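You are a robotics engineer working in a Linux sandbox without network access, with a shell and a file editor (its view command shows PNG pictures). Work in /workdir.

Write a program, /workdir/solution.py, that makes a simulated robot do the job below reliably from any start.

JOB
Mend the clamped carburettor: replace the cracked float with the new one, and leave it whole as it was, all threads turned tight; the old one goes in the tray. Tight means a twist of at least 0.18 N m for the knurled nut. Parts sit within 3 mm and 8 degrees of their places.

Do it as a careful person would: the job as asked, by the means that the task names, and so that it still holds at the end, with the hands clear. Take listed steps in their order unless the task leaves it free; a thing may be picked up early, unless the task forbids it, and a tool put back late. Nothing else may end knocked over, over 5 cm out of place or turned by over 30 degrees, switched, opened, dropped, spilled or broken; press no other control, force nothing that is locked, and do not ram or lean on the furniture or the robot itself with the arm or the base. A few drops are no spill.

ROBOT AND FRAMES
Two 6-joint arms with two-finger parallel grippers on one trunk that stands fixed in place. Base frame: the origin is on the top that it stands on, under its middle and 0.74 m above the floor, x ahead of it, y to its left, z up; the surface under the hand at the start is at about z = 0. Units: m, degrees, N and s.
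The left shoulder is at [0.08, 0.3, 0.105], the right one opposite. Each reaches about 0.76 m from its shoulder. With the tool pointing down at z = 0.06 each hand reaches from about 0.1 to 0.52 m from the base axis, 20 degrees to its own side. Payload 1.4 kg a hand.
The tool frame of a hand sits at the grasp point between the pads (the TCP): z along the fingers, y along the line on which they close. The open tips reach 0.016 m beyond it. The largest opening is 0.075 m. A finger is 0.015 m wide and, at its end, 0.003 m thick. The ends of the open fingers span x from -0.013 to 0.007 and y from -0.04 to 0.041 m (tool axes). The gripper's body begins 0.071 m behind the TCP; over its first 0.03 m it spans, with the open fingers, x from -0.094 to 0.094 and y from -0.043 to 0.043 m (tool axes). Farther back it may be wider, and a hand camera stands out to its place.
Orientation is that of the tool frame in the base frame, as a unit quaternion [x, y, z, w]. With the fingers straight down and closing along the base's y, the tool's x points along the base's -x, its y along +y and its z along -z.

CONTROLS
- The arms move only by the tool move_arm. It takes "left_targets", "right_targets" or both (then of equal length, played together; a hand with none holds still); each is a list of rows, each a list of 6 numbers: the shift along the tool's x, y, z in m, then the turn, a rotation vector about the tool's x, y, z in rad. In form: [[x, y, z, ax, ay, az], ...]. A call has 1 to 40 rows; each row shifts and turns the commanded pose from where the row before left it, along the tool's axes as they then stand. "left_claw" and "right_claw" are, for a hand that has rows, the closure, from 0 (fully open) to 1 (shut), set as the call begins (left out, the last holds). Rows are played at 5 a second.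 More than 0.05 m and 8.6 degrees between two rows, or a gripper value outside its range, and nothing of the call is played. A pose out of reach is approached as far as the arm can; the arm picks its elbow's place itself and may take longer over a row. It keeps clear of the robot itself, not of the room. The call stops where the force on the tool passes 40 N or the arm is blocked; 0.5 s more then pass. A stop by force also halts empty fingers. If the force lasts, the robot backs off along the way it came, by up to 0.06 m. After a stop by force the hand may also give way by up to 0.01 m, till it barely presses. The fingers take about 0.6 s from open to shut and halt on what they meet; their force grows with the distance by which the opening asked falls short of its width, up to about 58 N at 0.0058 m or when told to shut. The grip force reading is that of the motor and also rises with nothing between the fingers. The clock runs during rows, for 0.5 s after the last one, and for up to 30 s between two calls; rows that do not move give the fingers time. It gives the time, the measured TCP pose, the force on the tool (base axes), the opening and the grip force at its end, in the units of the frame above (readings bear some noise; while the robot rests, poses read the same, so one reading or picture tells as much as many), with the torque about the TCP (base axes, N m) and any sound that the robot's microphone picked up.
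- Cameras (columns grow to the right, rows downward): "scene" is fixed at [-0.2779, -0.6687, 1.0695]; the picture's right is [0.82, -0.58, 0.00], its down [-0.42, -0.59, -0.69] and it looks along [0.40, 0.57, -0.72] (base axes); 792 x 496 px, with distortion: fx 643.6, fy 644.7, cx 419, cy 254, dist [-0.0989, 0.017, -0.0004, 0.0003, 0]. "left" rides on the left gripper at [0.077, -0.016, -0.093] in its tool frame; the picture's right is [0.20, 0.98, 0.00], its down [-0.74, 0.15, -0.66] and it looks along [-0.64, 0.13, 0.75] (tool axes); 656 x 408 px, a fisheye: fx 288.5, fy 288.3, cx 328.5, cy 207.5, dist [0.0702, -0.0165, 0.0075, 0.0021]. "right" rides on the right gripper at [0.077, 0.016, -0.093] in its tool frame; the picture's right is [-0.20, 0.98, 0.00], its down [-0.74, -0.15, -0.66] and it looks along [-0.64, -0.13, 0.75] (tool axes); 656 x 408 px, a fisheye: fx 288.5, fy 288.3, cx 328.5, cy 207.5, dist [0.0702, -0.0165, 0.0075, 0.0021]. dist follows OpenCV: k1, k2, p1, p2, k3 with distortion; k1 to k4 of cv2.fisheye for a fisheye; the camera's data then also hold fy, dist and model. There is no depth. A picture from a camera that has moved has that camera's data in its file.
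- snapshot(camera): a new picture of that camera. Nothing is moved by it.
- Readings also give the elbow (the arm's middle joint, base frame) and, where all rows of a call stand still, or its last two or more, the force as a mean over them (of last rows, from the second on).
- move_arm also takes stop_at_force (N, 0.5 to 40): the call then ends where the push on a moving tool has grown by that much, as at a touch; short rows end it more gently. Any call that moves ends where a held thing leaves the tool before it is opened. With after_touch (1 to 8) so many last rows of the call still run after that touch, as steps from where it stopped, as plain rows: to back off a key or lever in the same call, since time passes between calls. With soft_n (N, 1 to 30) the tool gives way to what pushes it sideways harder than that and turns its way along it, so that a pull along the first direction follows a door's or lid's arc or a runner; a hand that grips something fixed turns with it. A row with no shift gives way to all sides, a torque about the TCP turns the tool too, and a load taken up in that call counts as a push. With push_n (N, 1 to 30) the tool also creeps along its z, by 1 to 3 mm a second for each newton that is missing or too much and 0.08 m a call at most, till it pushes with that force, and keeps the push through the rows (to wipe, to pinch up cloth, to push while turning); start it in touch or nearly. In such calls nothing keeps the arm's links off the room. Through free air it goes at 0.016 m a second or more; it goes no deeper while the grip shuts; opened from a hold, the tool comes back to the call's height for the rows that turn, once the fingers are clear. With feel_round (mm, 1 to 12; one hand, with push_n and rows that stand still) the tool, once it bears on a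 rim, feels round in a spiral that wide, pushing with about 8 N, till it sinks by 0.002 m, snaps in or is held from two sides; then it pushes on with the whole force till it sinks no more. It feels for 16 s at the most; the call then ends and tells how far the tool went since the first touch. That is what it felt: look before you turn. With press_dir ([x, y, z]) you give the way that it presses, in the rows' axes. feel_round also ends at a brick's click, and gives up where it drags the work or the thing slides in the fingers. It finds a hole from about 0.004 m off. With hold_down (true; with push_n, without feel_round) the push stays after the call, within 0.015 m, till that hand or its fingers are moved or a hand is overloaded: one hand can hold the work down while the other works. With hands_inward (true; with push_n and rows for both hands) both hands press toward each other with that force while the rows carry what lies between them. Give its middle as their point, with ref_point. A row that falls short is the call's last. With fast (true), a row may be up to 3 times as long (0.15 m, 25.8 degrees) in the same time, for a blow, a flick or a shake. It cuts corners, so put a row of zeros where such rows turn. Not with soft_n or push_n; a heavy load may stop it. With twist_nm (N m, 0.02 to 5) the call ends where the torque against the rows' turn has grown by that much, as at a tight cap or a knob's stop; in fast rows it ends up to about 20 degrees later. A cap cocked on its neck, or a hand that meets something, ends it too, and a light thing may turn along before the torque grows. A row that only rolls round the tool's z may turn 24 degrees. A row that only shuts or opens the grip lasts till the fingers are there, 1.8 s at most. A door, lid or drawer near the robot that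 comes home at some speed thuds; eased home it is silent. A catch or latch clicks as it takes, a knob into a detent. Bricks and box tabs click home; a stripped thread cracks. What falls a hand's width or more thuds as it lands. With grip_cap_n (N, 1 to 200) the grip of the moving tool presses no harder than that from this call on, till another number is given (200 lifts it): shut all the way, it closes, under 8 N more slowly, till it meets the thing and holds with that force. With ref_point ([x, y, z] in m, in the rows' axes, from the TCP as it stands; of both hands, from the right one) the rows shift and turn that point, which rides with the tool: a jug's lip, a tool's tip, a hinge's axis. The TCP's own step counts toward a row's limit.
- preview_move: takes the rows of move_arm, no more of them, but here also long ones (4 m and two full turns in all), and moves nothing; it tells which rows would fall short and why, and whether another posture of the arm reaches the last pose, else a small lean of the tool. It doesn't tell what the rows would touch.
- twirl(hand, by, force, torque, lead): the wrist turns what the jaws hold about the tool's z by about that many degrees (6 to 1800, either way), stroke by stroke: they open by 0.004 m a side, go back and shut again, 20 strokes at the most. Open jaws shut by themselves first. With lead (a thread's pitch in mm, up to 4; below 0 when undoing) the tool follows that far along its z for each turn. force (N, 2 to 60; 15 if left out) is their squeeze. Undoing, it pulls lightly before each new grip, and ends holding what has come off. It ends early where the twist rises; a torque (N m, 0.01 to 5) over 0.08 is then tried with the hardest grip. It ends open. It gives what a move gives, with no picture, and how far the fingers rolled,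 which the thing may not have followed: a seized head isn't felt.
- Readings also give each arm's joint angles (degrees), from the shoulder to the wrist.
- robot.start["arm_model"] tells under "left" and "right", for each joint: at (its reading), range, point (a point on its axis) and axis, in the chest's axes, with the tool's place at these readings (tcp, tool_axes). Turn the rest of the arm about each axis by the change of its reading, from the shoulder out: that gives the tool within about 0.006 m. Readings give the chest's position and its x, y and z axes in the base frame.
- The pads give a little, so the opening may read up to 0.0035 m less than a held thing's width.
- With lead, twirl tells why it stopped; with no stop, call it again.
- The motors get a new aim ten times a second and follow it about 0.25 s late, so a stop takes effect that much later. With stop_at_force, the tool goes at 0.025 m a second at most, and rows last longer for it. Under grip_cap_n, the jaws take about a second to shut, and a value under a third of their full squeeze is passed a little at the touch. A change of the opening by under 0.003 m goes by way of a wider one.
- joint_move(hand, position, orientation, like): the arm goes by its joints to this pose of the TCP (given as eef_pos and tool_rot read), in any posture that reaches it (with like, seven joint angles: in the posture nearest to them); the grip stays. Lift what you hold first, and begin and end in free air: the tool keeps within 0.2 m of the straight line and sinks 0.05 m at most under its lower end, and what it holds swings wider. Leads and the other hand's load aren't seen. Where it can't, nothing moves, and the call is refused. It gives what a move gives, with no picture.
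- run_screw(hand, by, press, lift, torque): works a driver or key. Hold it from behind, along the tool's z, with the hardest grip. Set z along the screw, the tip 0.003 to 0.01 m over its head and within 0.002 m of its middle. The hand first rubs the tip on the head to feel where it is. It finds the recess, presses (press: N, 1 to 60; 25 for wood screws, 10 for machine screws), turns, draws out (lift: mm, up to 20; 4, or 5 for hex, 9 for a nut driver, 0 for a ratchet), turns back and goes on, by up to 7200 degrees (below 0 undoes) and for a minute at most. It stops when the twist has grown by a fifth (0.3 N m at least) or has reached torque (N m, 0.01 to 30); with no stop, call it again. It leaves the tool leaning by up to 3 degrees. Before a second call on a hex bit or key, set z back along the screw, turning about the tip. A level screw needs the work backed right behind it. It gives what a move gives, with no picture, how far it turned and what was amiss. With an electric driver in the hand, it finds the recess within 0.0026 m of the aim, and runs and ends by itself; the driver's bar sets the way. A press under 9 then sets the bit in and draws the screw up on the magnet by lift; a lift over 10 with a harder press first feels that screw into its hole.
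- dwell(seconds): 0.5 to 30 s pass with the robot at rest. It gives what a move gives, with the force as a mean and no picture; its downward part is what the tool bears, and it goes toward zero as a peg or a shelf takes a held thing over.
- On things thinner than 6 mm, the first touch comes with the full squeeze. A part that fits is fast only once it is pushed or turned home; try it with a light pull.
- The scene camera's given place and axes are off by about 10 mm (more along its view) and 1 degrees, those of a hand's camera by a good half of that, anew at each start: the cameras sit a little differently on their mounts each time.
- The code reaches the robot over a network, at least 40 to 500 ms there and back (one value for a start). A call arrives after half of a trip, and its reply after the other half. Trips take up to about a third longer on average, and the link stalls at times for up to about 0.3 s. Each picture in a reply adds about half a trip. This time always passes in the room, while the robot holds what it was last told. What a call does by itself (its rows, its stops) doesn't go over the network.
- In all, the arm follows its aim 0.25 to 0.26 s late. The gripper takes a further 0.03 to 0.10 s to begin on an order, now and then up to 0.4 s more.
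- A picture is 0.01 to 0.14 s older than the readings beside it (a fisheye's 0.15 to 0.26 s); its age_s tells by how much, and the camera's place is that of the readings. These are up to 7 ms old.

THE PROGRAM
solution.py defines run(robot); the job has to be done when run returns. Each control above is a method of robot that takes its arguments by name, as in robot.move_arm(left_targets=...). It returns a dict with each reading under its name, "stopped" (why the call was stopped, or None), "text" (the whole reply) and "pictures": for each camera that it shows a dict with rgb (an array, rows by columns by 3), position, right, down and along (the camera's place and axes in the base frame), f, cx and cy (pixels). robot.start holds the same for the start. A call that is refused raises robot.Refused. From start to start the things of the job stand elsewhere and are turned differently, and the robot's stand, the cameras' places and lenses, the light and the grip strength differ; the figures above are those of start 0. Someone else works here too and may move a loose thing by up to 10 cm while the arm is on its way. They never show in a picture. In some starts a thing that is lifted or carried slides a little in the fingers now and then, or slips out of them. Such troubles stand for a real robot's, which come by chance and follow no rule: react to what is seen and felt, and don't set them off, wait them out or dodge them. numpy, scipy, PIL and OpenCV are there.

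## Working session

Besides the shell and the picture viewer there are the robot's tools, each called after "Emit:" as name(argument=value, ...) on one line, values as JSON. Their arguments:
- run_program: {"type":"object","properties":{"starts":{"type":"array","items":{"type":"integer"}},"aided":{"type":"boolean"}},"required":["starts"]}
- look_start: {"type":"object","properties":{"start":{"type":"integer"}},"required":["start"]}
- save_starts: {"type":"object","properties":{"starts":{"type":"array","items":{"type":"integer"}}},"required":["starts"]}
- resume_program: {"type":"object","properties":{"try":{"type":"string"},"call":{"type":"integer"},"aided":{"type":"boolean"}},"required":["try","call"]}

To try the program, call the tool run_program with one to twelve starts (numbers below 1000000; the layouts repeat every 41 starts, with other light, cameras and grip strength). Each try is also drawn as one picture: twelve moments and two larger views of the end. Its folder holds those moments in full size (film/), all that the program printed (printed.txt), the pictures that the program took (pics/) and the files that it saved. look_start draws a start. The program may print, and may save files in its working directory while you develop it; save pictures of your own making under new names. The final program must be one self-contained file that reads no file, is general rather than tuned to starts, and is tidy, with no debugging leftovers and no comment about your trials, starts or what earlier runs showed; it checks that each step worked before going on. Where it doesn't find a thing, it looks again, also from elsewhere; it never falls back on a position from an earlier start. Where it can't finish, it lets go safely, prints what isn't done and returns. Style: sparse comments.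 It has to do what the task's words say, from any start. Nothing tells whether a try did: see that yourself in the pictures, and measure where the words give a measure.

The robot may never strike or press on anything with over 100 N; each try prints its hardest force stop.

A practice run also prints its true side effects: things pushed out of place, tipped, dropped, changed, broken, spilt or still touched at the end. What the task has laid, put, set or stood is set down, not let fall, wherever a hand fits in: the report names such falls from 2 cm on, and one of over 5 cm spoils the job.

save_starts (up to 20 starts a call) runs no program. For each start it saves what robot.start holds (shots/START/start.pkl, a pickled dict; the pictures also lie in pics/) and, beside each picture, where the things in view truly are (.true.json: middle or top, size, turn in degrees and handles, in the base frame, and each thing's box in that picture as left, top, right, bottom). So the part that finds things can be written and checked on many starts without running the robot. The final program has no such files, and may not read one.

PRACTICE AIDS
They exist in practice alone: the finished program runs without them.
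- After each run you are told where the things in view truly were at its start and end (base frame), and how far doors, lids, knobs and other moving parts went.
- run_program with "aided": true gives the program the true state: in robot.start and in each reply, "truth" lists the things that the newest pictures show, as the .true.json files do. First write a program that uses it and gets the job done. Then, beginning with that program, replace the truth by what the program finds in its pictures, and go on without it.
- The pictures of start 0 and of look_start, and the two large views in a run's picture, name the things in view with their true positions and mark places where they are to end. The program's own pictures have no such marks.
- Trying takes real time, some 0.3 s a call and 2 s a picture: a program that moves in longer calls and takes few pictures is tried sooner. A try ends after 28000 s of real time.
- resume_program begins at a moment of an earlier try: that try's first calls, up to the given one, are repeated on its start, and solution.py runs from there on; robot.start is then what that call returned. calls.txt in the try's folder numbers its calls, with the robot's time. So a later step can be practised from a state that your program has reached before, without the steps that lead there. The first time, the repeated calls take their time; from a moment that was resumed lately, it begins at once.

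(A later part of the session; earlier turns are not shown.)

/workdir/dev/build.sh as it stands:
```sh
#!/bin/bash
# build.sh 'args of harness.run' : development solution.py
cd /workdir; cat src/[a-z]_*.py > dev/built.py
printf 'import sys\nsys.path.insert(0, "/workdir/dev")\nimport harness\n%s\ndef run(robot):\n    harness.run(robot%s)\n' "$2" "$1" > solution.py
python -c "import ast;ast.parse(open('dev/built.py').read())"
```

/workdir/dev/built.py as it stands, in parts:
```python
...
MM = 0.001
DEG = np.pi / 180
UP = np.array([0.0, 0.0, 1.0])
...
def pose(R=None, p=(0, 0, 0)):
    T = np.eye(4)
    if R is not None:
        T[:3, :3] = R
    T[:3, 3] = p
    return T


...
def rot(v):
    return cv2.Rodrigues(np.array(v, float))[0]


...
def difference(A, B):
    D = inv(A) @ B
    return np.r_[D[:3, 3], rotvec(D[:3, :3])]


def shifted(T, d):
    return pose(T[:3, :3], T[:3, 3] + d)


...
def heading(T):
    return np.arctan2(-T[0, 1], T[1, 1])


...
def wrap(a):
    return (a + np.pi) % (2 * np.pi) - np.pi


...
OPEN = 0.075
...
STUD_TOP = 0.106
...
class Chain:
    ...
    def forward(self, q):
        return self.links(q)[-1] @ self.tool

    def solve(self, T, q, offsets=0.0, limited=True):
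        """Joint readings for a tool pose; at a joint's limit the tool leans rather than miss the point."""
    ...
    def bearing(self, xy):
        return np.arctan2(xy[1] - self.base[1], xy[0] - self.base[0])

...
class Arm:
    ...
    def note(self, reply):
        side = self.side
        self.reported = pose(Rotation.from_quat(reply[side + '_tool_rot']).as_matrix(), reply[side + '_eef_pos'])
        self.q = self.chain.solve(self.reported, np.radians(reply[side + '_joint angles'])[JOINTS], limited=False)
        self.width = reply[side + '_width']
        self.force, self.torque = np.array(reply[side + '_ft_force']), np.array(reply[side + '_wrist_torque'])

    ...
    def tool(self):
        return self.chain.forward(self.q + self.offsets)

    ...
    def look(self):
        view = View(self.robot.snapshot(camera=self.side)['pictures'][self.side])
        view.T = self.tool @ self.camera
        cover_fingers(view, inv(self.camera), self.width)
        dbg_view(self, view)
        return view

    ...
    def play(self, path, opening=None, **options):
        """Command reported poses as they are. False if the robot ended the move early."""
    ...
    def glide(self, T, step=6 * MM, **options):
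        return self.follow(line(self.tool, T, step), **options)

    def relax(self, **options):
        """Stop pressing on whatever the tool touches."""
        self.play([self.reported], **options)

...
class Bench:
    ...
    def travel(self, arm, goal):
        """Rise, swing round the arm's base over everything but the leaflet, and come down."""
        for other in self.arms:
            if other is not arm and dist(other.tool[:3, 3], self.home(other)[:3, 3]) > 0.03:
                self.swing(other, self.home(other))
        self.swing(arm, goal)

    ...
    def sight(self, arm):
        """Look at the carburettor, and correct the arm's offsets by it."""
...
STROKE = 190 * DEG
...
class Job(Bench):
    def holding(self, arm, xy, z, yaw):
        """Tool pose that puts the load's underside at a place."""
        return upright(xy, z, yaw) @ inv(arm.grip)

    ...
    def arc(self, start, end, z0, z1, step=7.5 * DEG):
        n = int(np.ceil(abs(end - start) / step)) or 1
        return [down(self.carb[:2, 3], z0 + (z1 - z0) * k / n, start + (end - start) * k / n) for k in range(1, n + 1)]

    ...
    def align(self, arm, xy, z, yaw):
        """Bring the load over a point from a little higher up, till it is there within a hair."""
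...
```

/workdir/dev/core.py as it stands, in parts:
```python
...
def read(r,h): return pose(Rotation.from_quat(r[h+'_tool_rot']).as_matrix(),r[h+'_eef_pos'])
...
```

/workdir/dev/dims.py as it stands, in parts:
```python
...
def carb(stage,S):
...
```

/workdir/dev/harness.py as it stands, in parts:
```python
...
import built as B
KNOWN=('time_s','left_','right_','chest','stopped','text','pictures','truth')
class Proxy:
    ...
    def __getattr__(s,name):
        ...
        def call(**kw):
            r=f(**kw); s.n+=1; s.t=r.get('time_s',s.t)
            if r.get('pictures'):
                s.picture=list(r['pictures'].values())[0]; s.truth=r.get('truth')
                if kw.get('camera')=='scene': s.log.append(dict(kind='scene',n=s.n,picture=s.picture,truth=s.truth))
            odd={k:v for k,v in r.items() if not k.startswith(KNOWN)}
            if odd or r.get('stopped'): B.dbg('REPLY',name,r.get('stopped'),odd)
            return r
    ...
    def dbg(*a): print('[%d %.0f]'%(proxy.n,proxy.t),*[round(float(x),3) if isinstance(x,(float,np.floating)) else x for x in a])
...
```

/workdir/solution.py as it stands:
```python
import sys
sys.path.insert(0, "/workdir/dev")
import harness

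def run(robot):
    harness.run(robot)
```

View /workdir/pics/leaf.png

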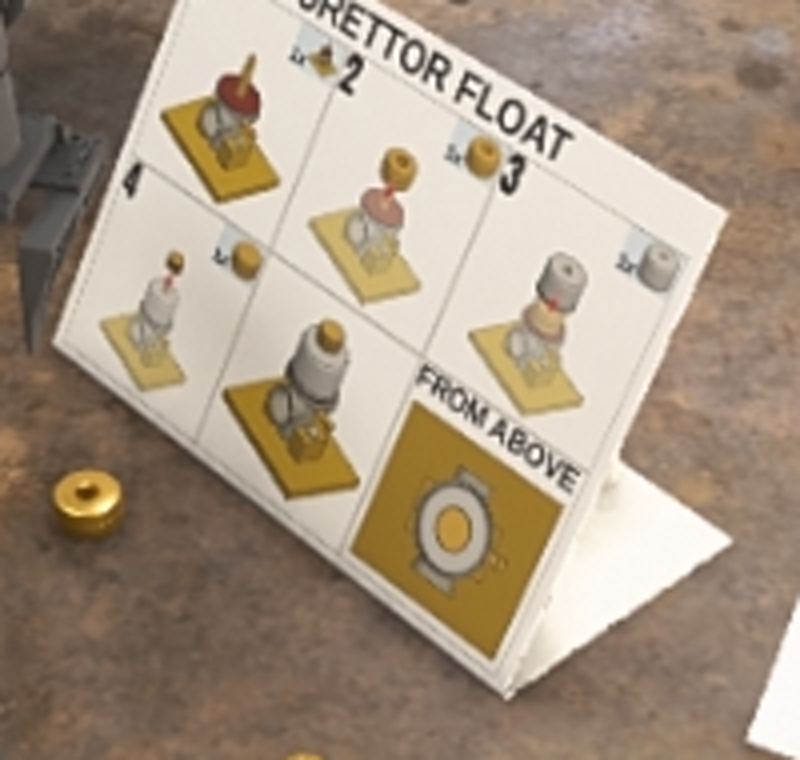

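```bash
cd /workdir; grep -l twirl runs/*/solution.py dev/*.py; for r in 005 006 007 008 009 010; do echo == $r; grep -c . runs/${r}_start0/calls.txt; grep -E "twirl" runs/${r}_start0/calls.txt | head -5; done; grep -i -E "twirl|rolled|twist" runs/*/printed.txt | cut -c1-400 | head -20; sed -n 1,45p runs/012_start0/printed.txt | grep -v REPLY | cut -c1-200;  grep stroke runs/012_start0/printed.txt | cut -c1-200
```

```text
runs/008_start0/solution.py
== 005
34
== 006
208
== 007
55
== 008
42
35 130.8 s twirl
39 230.1 s twirl
== 009
171
== 010
308
runs/008_start0/printed.txt:twirl {'hand': 'left', 'by': -720, 'force': 20, 'lead': -1.5} ['time_s: 130.8', 'left_eef_pos: [0.1734, 0.0273, 0.1193]', 'left_tool_rot: [-0.408, 0.913, -0.008, 0.015]', 'left_ft_force: [0.4, -0.5, -0.2]', 'left_mean force: [-0.28, 0.02, 0.06]', 'left_wrist_torque: [0.01, -0.01, 0.01]', 'left_width: 0.0598', 'left_grip_force: 0.0', 'left_joint angles: [60.2, 0.5, 0.0, 
runs/008_start0/printed.txt:twirl {'hand': 'left', 'by': -720, 'force': 20, 'lead': -1.5} ['time_s: 230.1', 'left_eef_pos: [0.1716, 0.0256, 0.1095]', 'left_tool_rot: [-0.311, 0.95, 0.007, 0.023]', 'left_ft_force: [-0.1, 1.2, 0.0]', 'left_mean force: [0.18, 0.2, -0.07]', 'left_wrist_torque: [0.02, 0.03, 0.02]', 'left_width: 0.0748', 'left_grip_force: 0.1', 'left_joint angles: [61.0, 3.9, 0.0, 103.7
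[0 0] camera left 0.98 [ 8.31 -6.51 -9.    2.    5.76  9.36]
[0 0] camera right 0.837 [ 0.72  2.47 -1.72  5.01 -0.81 -7.66]
===== find the carburettor
[0 0] leaflet 0.701 [0.32 0.32] -82.0
[0 0] tray 0.809 [ 0.21 -0.12] plates [(np.float32(0.68), array([0.17, 0.04])), (np.float32(0.54), array([ 0.17, -0.  ])), (np.float32(0.5), array([0.15, 0.05]))]
[3 8] leaflet 0.697 [0.32 0.32] -82.0
[3 8] tray 0.509 [ 0.25 -0.17] plates [(np.float32(0.62), array([0.16, 0.04])), (np.float32(0.51), array([0.17, 0.07])), (np.float32(0.47), array([0.12, 0.04]))]
[5 16]   truth new[234, 359, 0] float[172, 30, 66] knurl[172, 30, 99] tray[216, -150, 0]
[5 16] plate 0.724 [0.17 0.02] 82.5
[5 16] carb fit 3 0.9 [0.74 0.86 0.99] 341
[5 16] carb fit 3 0.9 [0.73 0.86 0.99] 342
[5 16] carb [0.17 0.03] 83.951 [-0.    0.2   0.3   1.58 -1.3   0.01]
[5 16] scene error [0. 0.] new float 0.788 [0.23 0.38]
== checkpoint 1 call 5 t 15.5
===== unscrew the nut
[7 22]   truth new[234, 359, 0] float[172, 30, 66] knurl[172, 30, 99] tray[216, -150, 0]
[7 22] carb fit 3 0.94 [0.96 0.84 1.  ] 416
[7 22] sight left moved [-3.04  1.34 -1.96] offsets [ 0.85 -0.7   1.79  0.55 -0.77  0.55]
[10 30] shut nut 0.025
[11 38] stroke 0 z 121.478 rise -0.229 [ -2.8   0.4 -10.3] [-0.1   0.05 -0.06] [-5.47  1.49]
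[13 48] shut nut 0.025
[14 55] stroke 1 z 117.142 rise -1.286 [ -3.1   2.  -11.5] [-0.23  0.03 -0.03] [-4.91  1.67]
[16 65] shut nut 0.025
[17 72] stroke 2 z 118.757 rise -1.075 [-1.8  1.  -9.5] [-0.17  0.01  0.01] [-5.39  1.64]
[19 82] shut nut 0.025
[11 38] stroke 0 z 121.478 rise -0.229 [ -2.8   0.4 -10.3] [-0.1   0.05 -0.06] [-5.47  1.49]
[14 55] stroke 1 z 117.142 rise -1.286 [ -3.1   2.  -11.5] [-0.23  0.03 -0.03] [-4.91  1.67]
[17 72] stroke 2 z 118.757 rise -1.075 [-1.8  1.  -9.5] [-0.17  0.01  0.01] [-5.39  1.64]
[20 90] stroke 3 z 122.41 rise -1.077 [ -1.8   0.8 -10.7] [-0.13  0.05 -0.02] [-5.15  1.7 ]
[23 107] stroke 4 z 121.112 rise -1.011 [-1.4  0.3 -9.9] [-0.09  0.   -0.06] [-4.66  2.01]
[26 124] stroke 5 z 118.9 rise -1.109 [ -2.2   0.9 -10.5] [-0.16  0.02 -0.04] [-5.28  1.87]
[29 142] stroke 6 z 120.957 rise -1.252 [ -2.2   1.  -10.1] [-0.13 -0.01 -0.01] [-4.66  1.83]
[32 159] stroke 7 z 122.952 rise -1.304 [-1.8  1.9 -8.9] [-0.1   0.   -0.02] [-4.73  1.81]
[35 176] stroke 8 z 122.67 rise -1.263 [ -1.3   1.  -10.1] [-0.13 -0.01 -0.09] [-4.03  2.11]
[38 194] stroke 9 z 122.49 rise -1.284 [-0.1  3.3 -8.9] [-0.18 -0.05 -0.04] [-4.02  2.03]
[41 212] stroke 10 z 122.8 rise -1.685 [-0.6  1.2 -8. ] [-0.14 -0.05 -0.06] [-3.34  2.  ]
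[44 230] stroke 11 z 123.028 rise 4.167 [-0.6  1.1 -1.7] [-0.04 -0.02 -0.02] [-3.09  1.4 ]
[47 247] stroke 12 z 123.232 rise 4.337 [ 0.5 -0.6 -0.3] [ 0.   -0.05 -0.04] [-4.15 -0.43]
[50 264] stroke 13 z 123.123 rise -3.356 [-0.8  1.2 -1. ] [0.12 0.07 0.03] [12.02  7.09]
[53 281] stroke 14 z 126.613 rise 8.016 [ 0.1 -0.6 -0.8] [-0.05 -0.01 -0.02] [-2.  -2.1]
```

```bash
cd /workdir; python - <<'E'
import re
s=open('dev/harness.py').read()
s=s.replace("KNOWN=('time_s','left_','right_','chest','stopped','text','pictures','truth')","KNOWN=('time_s','left_','right_','left joints','right joints','taken','chest','stopped','text','pictures','truth')")
s=s.replace("            odd={k:v","            s.reply=r\n            odd={k:v")
open('dev/harness.py','w').write(s)
E
cat > dev/x2.py <<'E'
import built as B, numpy as np
from built import *
def state(job,arm,tag):
    qc=arm.chain.solve(arm.command,arm.q,limited=False)
    B.dbg(tag,'tool',(arm.tool[:3,3]-[*job.carb[:2,3],0])*1000,'yaw %.1f'%(heading(arm.tool)/DEG),'cmd-read',(arm.command-arm.reported)[:3,3]*1000,'lag',(qc-arm.q)/DEG,'F',arm.force,'M',arm.torque,'w %.4f'%arm.width)
def truth(job,proxy,arm):
    arm.look()
    for t in proxy.truth:
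        if t['name']=='knurled nut': B.dbg('    NUT',t['centre'],t['yaw'],t['tilt'],t['foot_top_z'])
def fast_arc(job,arm,a,b,z0,z1,step,**o):
    P=job.arc(a,b,z0,z1,step*DEG)
    Q=[arm.q]
    for T in P: Q.append(arm.chain.solve(T,Q[-1],arm.offsets))
    rows=[]
    for q in Q[1:]:
        T=arm.chain.forward(q); rows.append(difference(arm.command,T).tolist()); arm.command=T
    r=arm.robot.move_arm(**{arm.side+'_targets':rows},**o); arm.note(r)
    if r['stopped']: arm.command=arm.reported
def first(job,proxy):
    arm=job.arms[0]; nut=job.nut; xy=job.carb[:2,3]
    a,b=arm.chain.bearing(xy)+np.array([0.5,-0.5])*STROKE
    job.travel(arm,job.holding(arm,xy,STUD_TOP+0.014,a)); job.sight(arm)
    aim=job.align(arm,xy,STUD_TOP+4*MM,a); state(job,arm,'aligned'); truth(job,proxy,arm)
    arm.glide(job.holding(arm,aim,STUD_TOP-6*MM,a),2.5*MM,free=False); state(job,arm,'down'); truth(job,proxy,arm)
    z=arm.tool[2,3]
    fast_arc(job,arm,a,b,z-6*MM,z-6*MM,7.5); state(job,arm,'turned'); truth(job,proxy,arm)
    arm.glide(shifted(arm.tool,UP*0.012),4*MM,free=False); state(job,arm,'pulled'); truth(job,proxy,arm)
    arm.relax(); state(job,arm,'relaxed')
    for k in range(3):
        arm.load=None
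        arm.play([arm.command],opening=0.040); state(job,arm,'open')
        z=arm.tool[2,3]
        fast_arc(job,arm,b,a,z,z,22,fast=True); state(job,arm,'back')
        arm.play([arm.command],opening=0,grip_cap_n=20); state(job,arm,'shut')
        fast_arc(job,arm,a,b,z-MM,z-MM,22,fast=True); state(job,arm,'turned'); truth(job,proxy,arm)
E
dev/build.sh ', ck=("012",7), extra=x2.first' 'import x2'; cat solution.py
```

```text
import sys
sys.path.insert(0, "/workdir/dev")
import harness
import x2
def run(robot):
    harness.run(robot, ck=("012",7), extra=x2.first)
```

Emit:
resume_program(try="012_start0", call=147, aided=true)

```text
start 0: the program ran to its end; ended at 545 s after 27 calls; force stops 0; side effects: cf nut is still touched; picture: runs/013_start0/film.png
truly, at the start (base frame, m): clamped carburettor middle [0.172, 0.03, 0.053], turned -94.0 degrees; new float middle [0.234, 0.359, 0.011], turned -141.0 degrees; float cup middle [0.172, 0.03, 0.083], turned -94.0 degrees; knurled nut middle [0.172, 0.03, 0.107], turned -94.0 degrees; scrap top [0.216, -0.15, 0.004], turned -100.0 degrees; idle screw middle [0.483, -0.252, 0.079], turned to 180.0 degrees (shut 0.0, open 540.0); choke knob middle [0.448, -0.218, 0.054], slid to 0.0 (shut 0.0, open 0.013); carburettor leaflet middle [0.417, 0.315, 0.133], turned -83.0 degrees; throttle lever middle [0.47, -0.243, 0.047], turned to -0.0 degrees (shut 0.0, open 75.0); stripped carburettor middle [0.493, -0.208, 0.046], turned -70.0 degrees; oily cotton waste middle [0.367, -0.134, 0.016]; float pin middle [0.553, -0.324, 0.001], turned -37.0 degrees; jet needle middle [0.57, -0.289, 0.001], turned -44.0 degrees; big screwdriver middle [0.307, -0.361, 0.013], turned 33.0 degrees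; fallen leaf middle [0.484, -0.452, 0.001], turned -120.0 degrees; float bowl middle [0.572, -0.396, 0.02], turned -48.0 degrees
truly, at the end (base frame, m): clamped carburettor middle [0.172, 0.03, 0.053], turned -94.0 degrees; float cup middle [0.172, 0.03, 0.083], turned -94.0 degrees; knurled nut middle [0.172, 0.03, 0.111], turned -23.0 degrees; cracked float middle [0.214, -0.15, 0.015], turned -122.0 degrees; scrap top [0.216, -0.15, 0.004], turned -100.0 degrees; big screwdriver middle [0.307, -0.361, 0.013], turned 33.0 degrees; tray middle [0.216, -0.15, 0.012], turned -100.0 degrees; oily cotton waste middle [0.367, -0.134, 0.016]; choke knob middle [0.448, -0.218, 0.054], slid to 0.0 (shut 0.0, open 0.013); fallen leaf middle [0.484, -0.452, 0.001], turned -120.0 degrees; idle screw middle [0.483, -0.252, 0.079], turned to 180.0 degrees (shut 0.0, open 540.0); throttle lever middle [0.47, -0.243, 0.047], turned to -0.0 degrees (shut 0.0, open 75.0); pilot jet middle [0.495, -0.215, 0.083], turned -70.0 degrees; carburettor leaflet middle [0.417, 0.315, 0.133], turned -83.0 degrees; stripped carburettor middle [0.493, -0.208, 0.046], turned -70.0 degrees; bowl screw middle [0.51, -0.089, 0.003], turned 72.0 degrees
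truly, parts that move: idle screw turns from 0 (shut) to 540 (open) degrees: 180 at the start, 180 to 180 on the way, 180 at the end; choke knob slides from 0 (shut) to 13 (open) mm: 0 at the start, 0 to 0 on the way, 0 at the end; throttle lever turns from 0 (shut) to 75 (open) degrees: -0 at the start, -0 to -0 on the way, -0 at the end
] M [-0.01  0.01  0.02] w 0.0403
[161 520] back tool [ -3.52  -1.33 126.82] yaw 20.9 cmd-read [3.64 1.43 0.72] lag [-0.82 -0.96  0.89 -0.11 -0.    4.74] F [ 0.1 -1.3  1.3] M [ 0.02  0.03 -0.01] w 0.0403
[162 522] shut tool [ -2.77  -1.55 125.42] yaw 25.1 cmd-read [2.84 1.63 2.12] lag [-0.69 -0.98  0.59 -0.45 -0.09  0.66] F [ 1.1 -3.2  0.7] M [ 0.03 -0.05 -0.07] w 0.0256
[163 525] turned tool [  5.4   -0.65 125.7 ] yaw -157.9 cmd-read [-5.34  0.68  0.77] lag [ 0.38 -1.48  1.2   0.12 -1.26 -5.21] F [ 0.4 -1.   0.9] M [-0.18 -0.11  0.07] w 0.0255
[164 525]   truth new[172, 31, 66] float[172, 30, 66] knurl[172, 30, 104] crack[214, -150, 4] tray[216, -150, 0]
[164 525]     NUT [0.172, 0.03, 0.112] -6.0 0 [0.104, 0.12]
[165 527] open tool [  4.35  -1.86 125.89] yaw -162.5 cmd-read [-4.34  1.88  0.57] lag [ 0.38 -1.27  1.12 -0.38 -0.67 -0.68] F [ 1.4 -3.4  1.1] M [ 0.04 -0.03  0.03] w 0.0396
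[166 530] back tool [ -1.89   1.67 124.79] yaw 20.9 cmd-read [ 1.95 -1.59  1.19] lag [-0.58 -0.83  0.72 -0.36 -0.58  4.98] F [ 1.1 -2.1  2. ] M [ 0.04 -0.03 -0.04] w 0.0396
[167 532] shut tool [ -0.23  -0.44 123.65] yaw 25.4 cmd-read [0.25 0.51 2.29] lag [-0.46 -0.85  0.5  -0.31 -0.64  0.65] F [ 1.1 -2.4  2.4] M [ 0.13 -0.01 -0.03] w 0.0252
[168 534] turned tool [  2.69  -1.93 123.6 ] yaw -159.8 cmd-read [-2.64  1.96  1.34] lag [ 0.17 -1.09  0.78  0.39 -0.55 -3.55] F [ 0.  -0.8  1.3] M [-0.2  -0.14  0.06] w 0.0252
[169 534]   truth new[172, 31, 66] float[172, 30, 66] knurl[172, 30, 104] crack[214, -150, 4] tray[216, -150, 0]
[169 534]     NUT [0.172, 0.03, 0.112] 167.0 0 [0.104, 0.119]
[170 536] open tool [  2.58  -2.33 123.48] yaw -162.1 cmd-read [-2.54  2.36  1.44] lag [ 0.1  -1.05  0.71  0.13 -0.54 -1.31] F [ 1.7 -2.6  1.1] M [0.   0.01 0.07] w 0.0402
[171 539] back tool [ -2.07  -0.48 122.11] yaw 20.8 cmd-read [2.17 0.59 1.48] lag [-0.74 -1.17  1.01 -0.24 -0.44  4.93] F [ 0.5 -2.5  1.2] M [ 0.02 -0.02 -0.04] w 0.0402
[172 541] shut tool [ -2.01  -1.21 121.31] yaw 25.4 cmd-read [2.07 1.29 2.28] lag [-0.69 -1.1   0.74 -0.62 -0.38  0.41] F [ 0.2 -2.4 -0.6] M [ 0.03 -0.03 -0.04] w 0.0253
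[173 544] turned tool [  4.73  -1.41 121.1 ] yaw -161.5 cmd-read [-4.73  1.43  1.43] lag [ 0.49 -1.26  0.92 -0.09 -0.66 -1.5 ] F [ 1.2 -0.6  0.2] M [-0.23 -0.12  0.05] w 0.0251
[174 544]   truth new[172, 31, 66] float[172, 30, 66] knurl[172, 30, 103] crack[214, -150, 4] tray[216, -150, 0]
[174 544]     NUT [0.172, 0.03, 0.111] -23.0 0 [0.103, 0.119]
FINISHED
real 102.304274559021 robot 544.2
```

```bash
cd /workdir; cut -c1-230 runs/013_start0/printed.txt | grep -v " truth " | head -30
```

```text
[149 497] grip nut [0.93] [ 0.14  0.12 23.06] [ 0.44  0.12 -1.15 -0.01  8.   -0.  ]
[149 497] carb fit 2 0.93 [0.58 0.87 0.99] 305
[149 497] sight left moved [1.55 0.64 1.35] offsets [-0.61 -0.43  1.17  0.53 -1.81 -0.77]
[150 500] align [-1.18 -1.54] -1.883
[151 502] align [-0.22 -0.26] -0.988
[151 502] aligned tool [ -0.19  -0.44 132.07] yaw 26.2 cmd-read [1.01 1.41 1.03] lag [-0.25 -0.34  0.12  0.06  0.1   0.03] F [ 0.   0.1 -0.4] M [ 0.03  0.03 -0.03] w 0.0254
[152 502]     NUT [0.171, 0.029, 0.117] 1.0 0 [0.109, 0.125]
[153 505] down tool [  0.27   0.02 127.98] yaw 26.2 cmd-read [ 0.58  0.89 -4.97] lag [-0.24  0.19  0.94 -0.75 -0.11  0.05] F [-0.4 -0.1  3.7] M [0.08 0.02 0.  ] w 0.0253
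[154 505]     NUT [0.172, 0.03, 0.113] 3.0 0 [0.105, 0.121]
[155 512] turned tool [  2.37  -2.31 127.35] yaw -160.5 cmd-read [-2.33  2.22 -5.37] lag [ 0.3  -0.49  1.72 -0.57 -0.17 -2.73] F [-0.8 -1.3  5.4] M [-0.08 -0.07  0.05] w 0.0253
[156 512]     NUT [0.172, 0.03, 0.113] 179.0 0 [0.105, 0.12]
[157 515] pulled tool [  2.65  -1.4  127.92] yaw -161.6 cmd-read [-0.33 -0.75 11.49] lag [ 0.05 -0.5  -2.08  1.57 -0.04  1.2 ] F [ 1.3  1.4 -9.9] M [-0.01 -0.04 -0.07] w 0.0252
[158 515]     NUT [0.172, 0.03, 0.113] 179.0 0 [0.105, 0.12]
[159 516] relaxed tool [  2.46  -2.19 127.42] yaw -161.6 cmd-read [0.2 0.8 0.5] lag [-0.07 -0.06 -0.05  0.22  0.01 -0.07] F [ 1.1  0.7 -2.4] M [-0.03 -0.01 -0.06] w 0.0252
[160 518] open tool [  2.46  -2.29 127.42] yaw -161.6 cmd-read [0.2 0.9 0.5] lag [-0.07 -0.08 -0.03  0.22  0.01 -0.07] F [-0.6 -0.3 -0.8] M [-0.01  0.01  0.02] w 0.0403
[161 520] back tool [ -3.52  -1.33 126.82] yaw 20.9 cmd-read [3.64 1.43 0.72] lag [-0.82 -0.96  0.89 -0.11 -0.    4.74] F [ 0.1 -1.3  1.3] M [ 0.02  0.03 -0.01] w 0.0403
[162 522] shut tool [ -2.77  -1.55 125.42] yaw 25.1 cmd-read [2.84 1.63 2.12] lag [-0.69 -0.98  0.59 -0.45 -0.09  0.66] F [ 1.1 -3.2  0.7] M [ 0.03 -0.05 -0.07] w 0.0256
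[163 525] turned tool [  5.4   -0.65 125.7 ] yaw -157.9 cmd-read [-5.34  0.68  0.77] lag [ 0.38 -1.48  1.2   0.12 -1.26 -5.21] F [ 0.4 -1.   0.9] M [-0.18 -0.11  0.07] w 0.0255
[164 525]     NUT [0.172, 0.03, 0.112] -6.0 0 [0.104, 0.12]
[165 527] open tool [  4.35  -1.86 125.89] yaw -162.5 cmd-read [-4.34  1.88  0.57] lag [ 0.38 -1.27  1.12 -0.38 -0.67 -0.68] F [ 1.4 -3.4  1.1] M [ 0.04 -0.03  0.03] w 0.0396
[166 530] back tool [ -1.89   1.67 124.79] yaw 20.9 cmd-read [ 1.95 -1.59  1.19] lag [-0.58 -0.83  0.72 -0.36 -0.58  4.98] F [ 1.1 -2.1  2. ] M [ 0.04 -0.03 -0.04] w 0.0396
[167 532] shut tool [ -0.23  -0.44 123.65] yaw 25.4 cmd-read [0.25 0.51 2.29] lag [-0.46 -0.85  0.5  -0.31 -0.64  0.65] F [ 1.1 -2.4  2.4] M [ 0.13 -0.01 -0.03] w 0.0252
[168 534] turned tool [  2.69  -1.93 123.6 ] yaw -159.8 cmd-read [-2.64  1.96  1.34] lag [ 0.17 -1.09  0.78  0.39 -0.55 -3.55] F [ 0.  -0.8  1.3] M [-0.2  -0.14  0.06] w 0.0252
[169 534]     NUT [0.172, 0.03, 0.112] 167.0 0 [0.104, 0.119]
[170 536] open tool [  2.58  -2.33 123.48] yaw -162.1 cmd-read [-2.54  2.36  1.44] lag [ 0.1  -1.05  0.71  0.13 -0.54 -1.31] F [ 1.7 -2.6  1.1] M [0.   0.01 0.07] w 0.0402
[171 539] back tool [ -2.07  -0.48 122.11] yaw 20.8 cmd-read [2.17 0.59 1.48] lag [-0.74 -1.17  1.01 -0.24 -0.44  4.93] F [ 0.5 -2.5  1.2] M [ 0.02 -0.02 -0.04] w 0.0402
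[172 541] shut tool [ -2.01  -1.21 121.31] yaw 25.4 cmd-read [2.07 1.29 2.28] lag [-0.69 -1.1   0.74 -0.62 -0.38  0.41] F [ 0.2 -2.4 -0.6] M [ 0.03 -0.03 -0.04] w 0.0253
[173 544] turned tool [  4.73  -1.41 121.1 ] yaw -161.5 cmd-read [-4.73  1.43  1.43] lag [ 0.49 -1.26  0.92 -0.09 -0.66 -1.5 ] F [ 1.2 -0.6  0.2] M [-0.23 -0.12  0.05] w 0.0251
[174 544]     NUT [0.172, 0.03, 0.111] -23.0 0 [0.103, 0.119]
FINISHED
```

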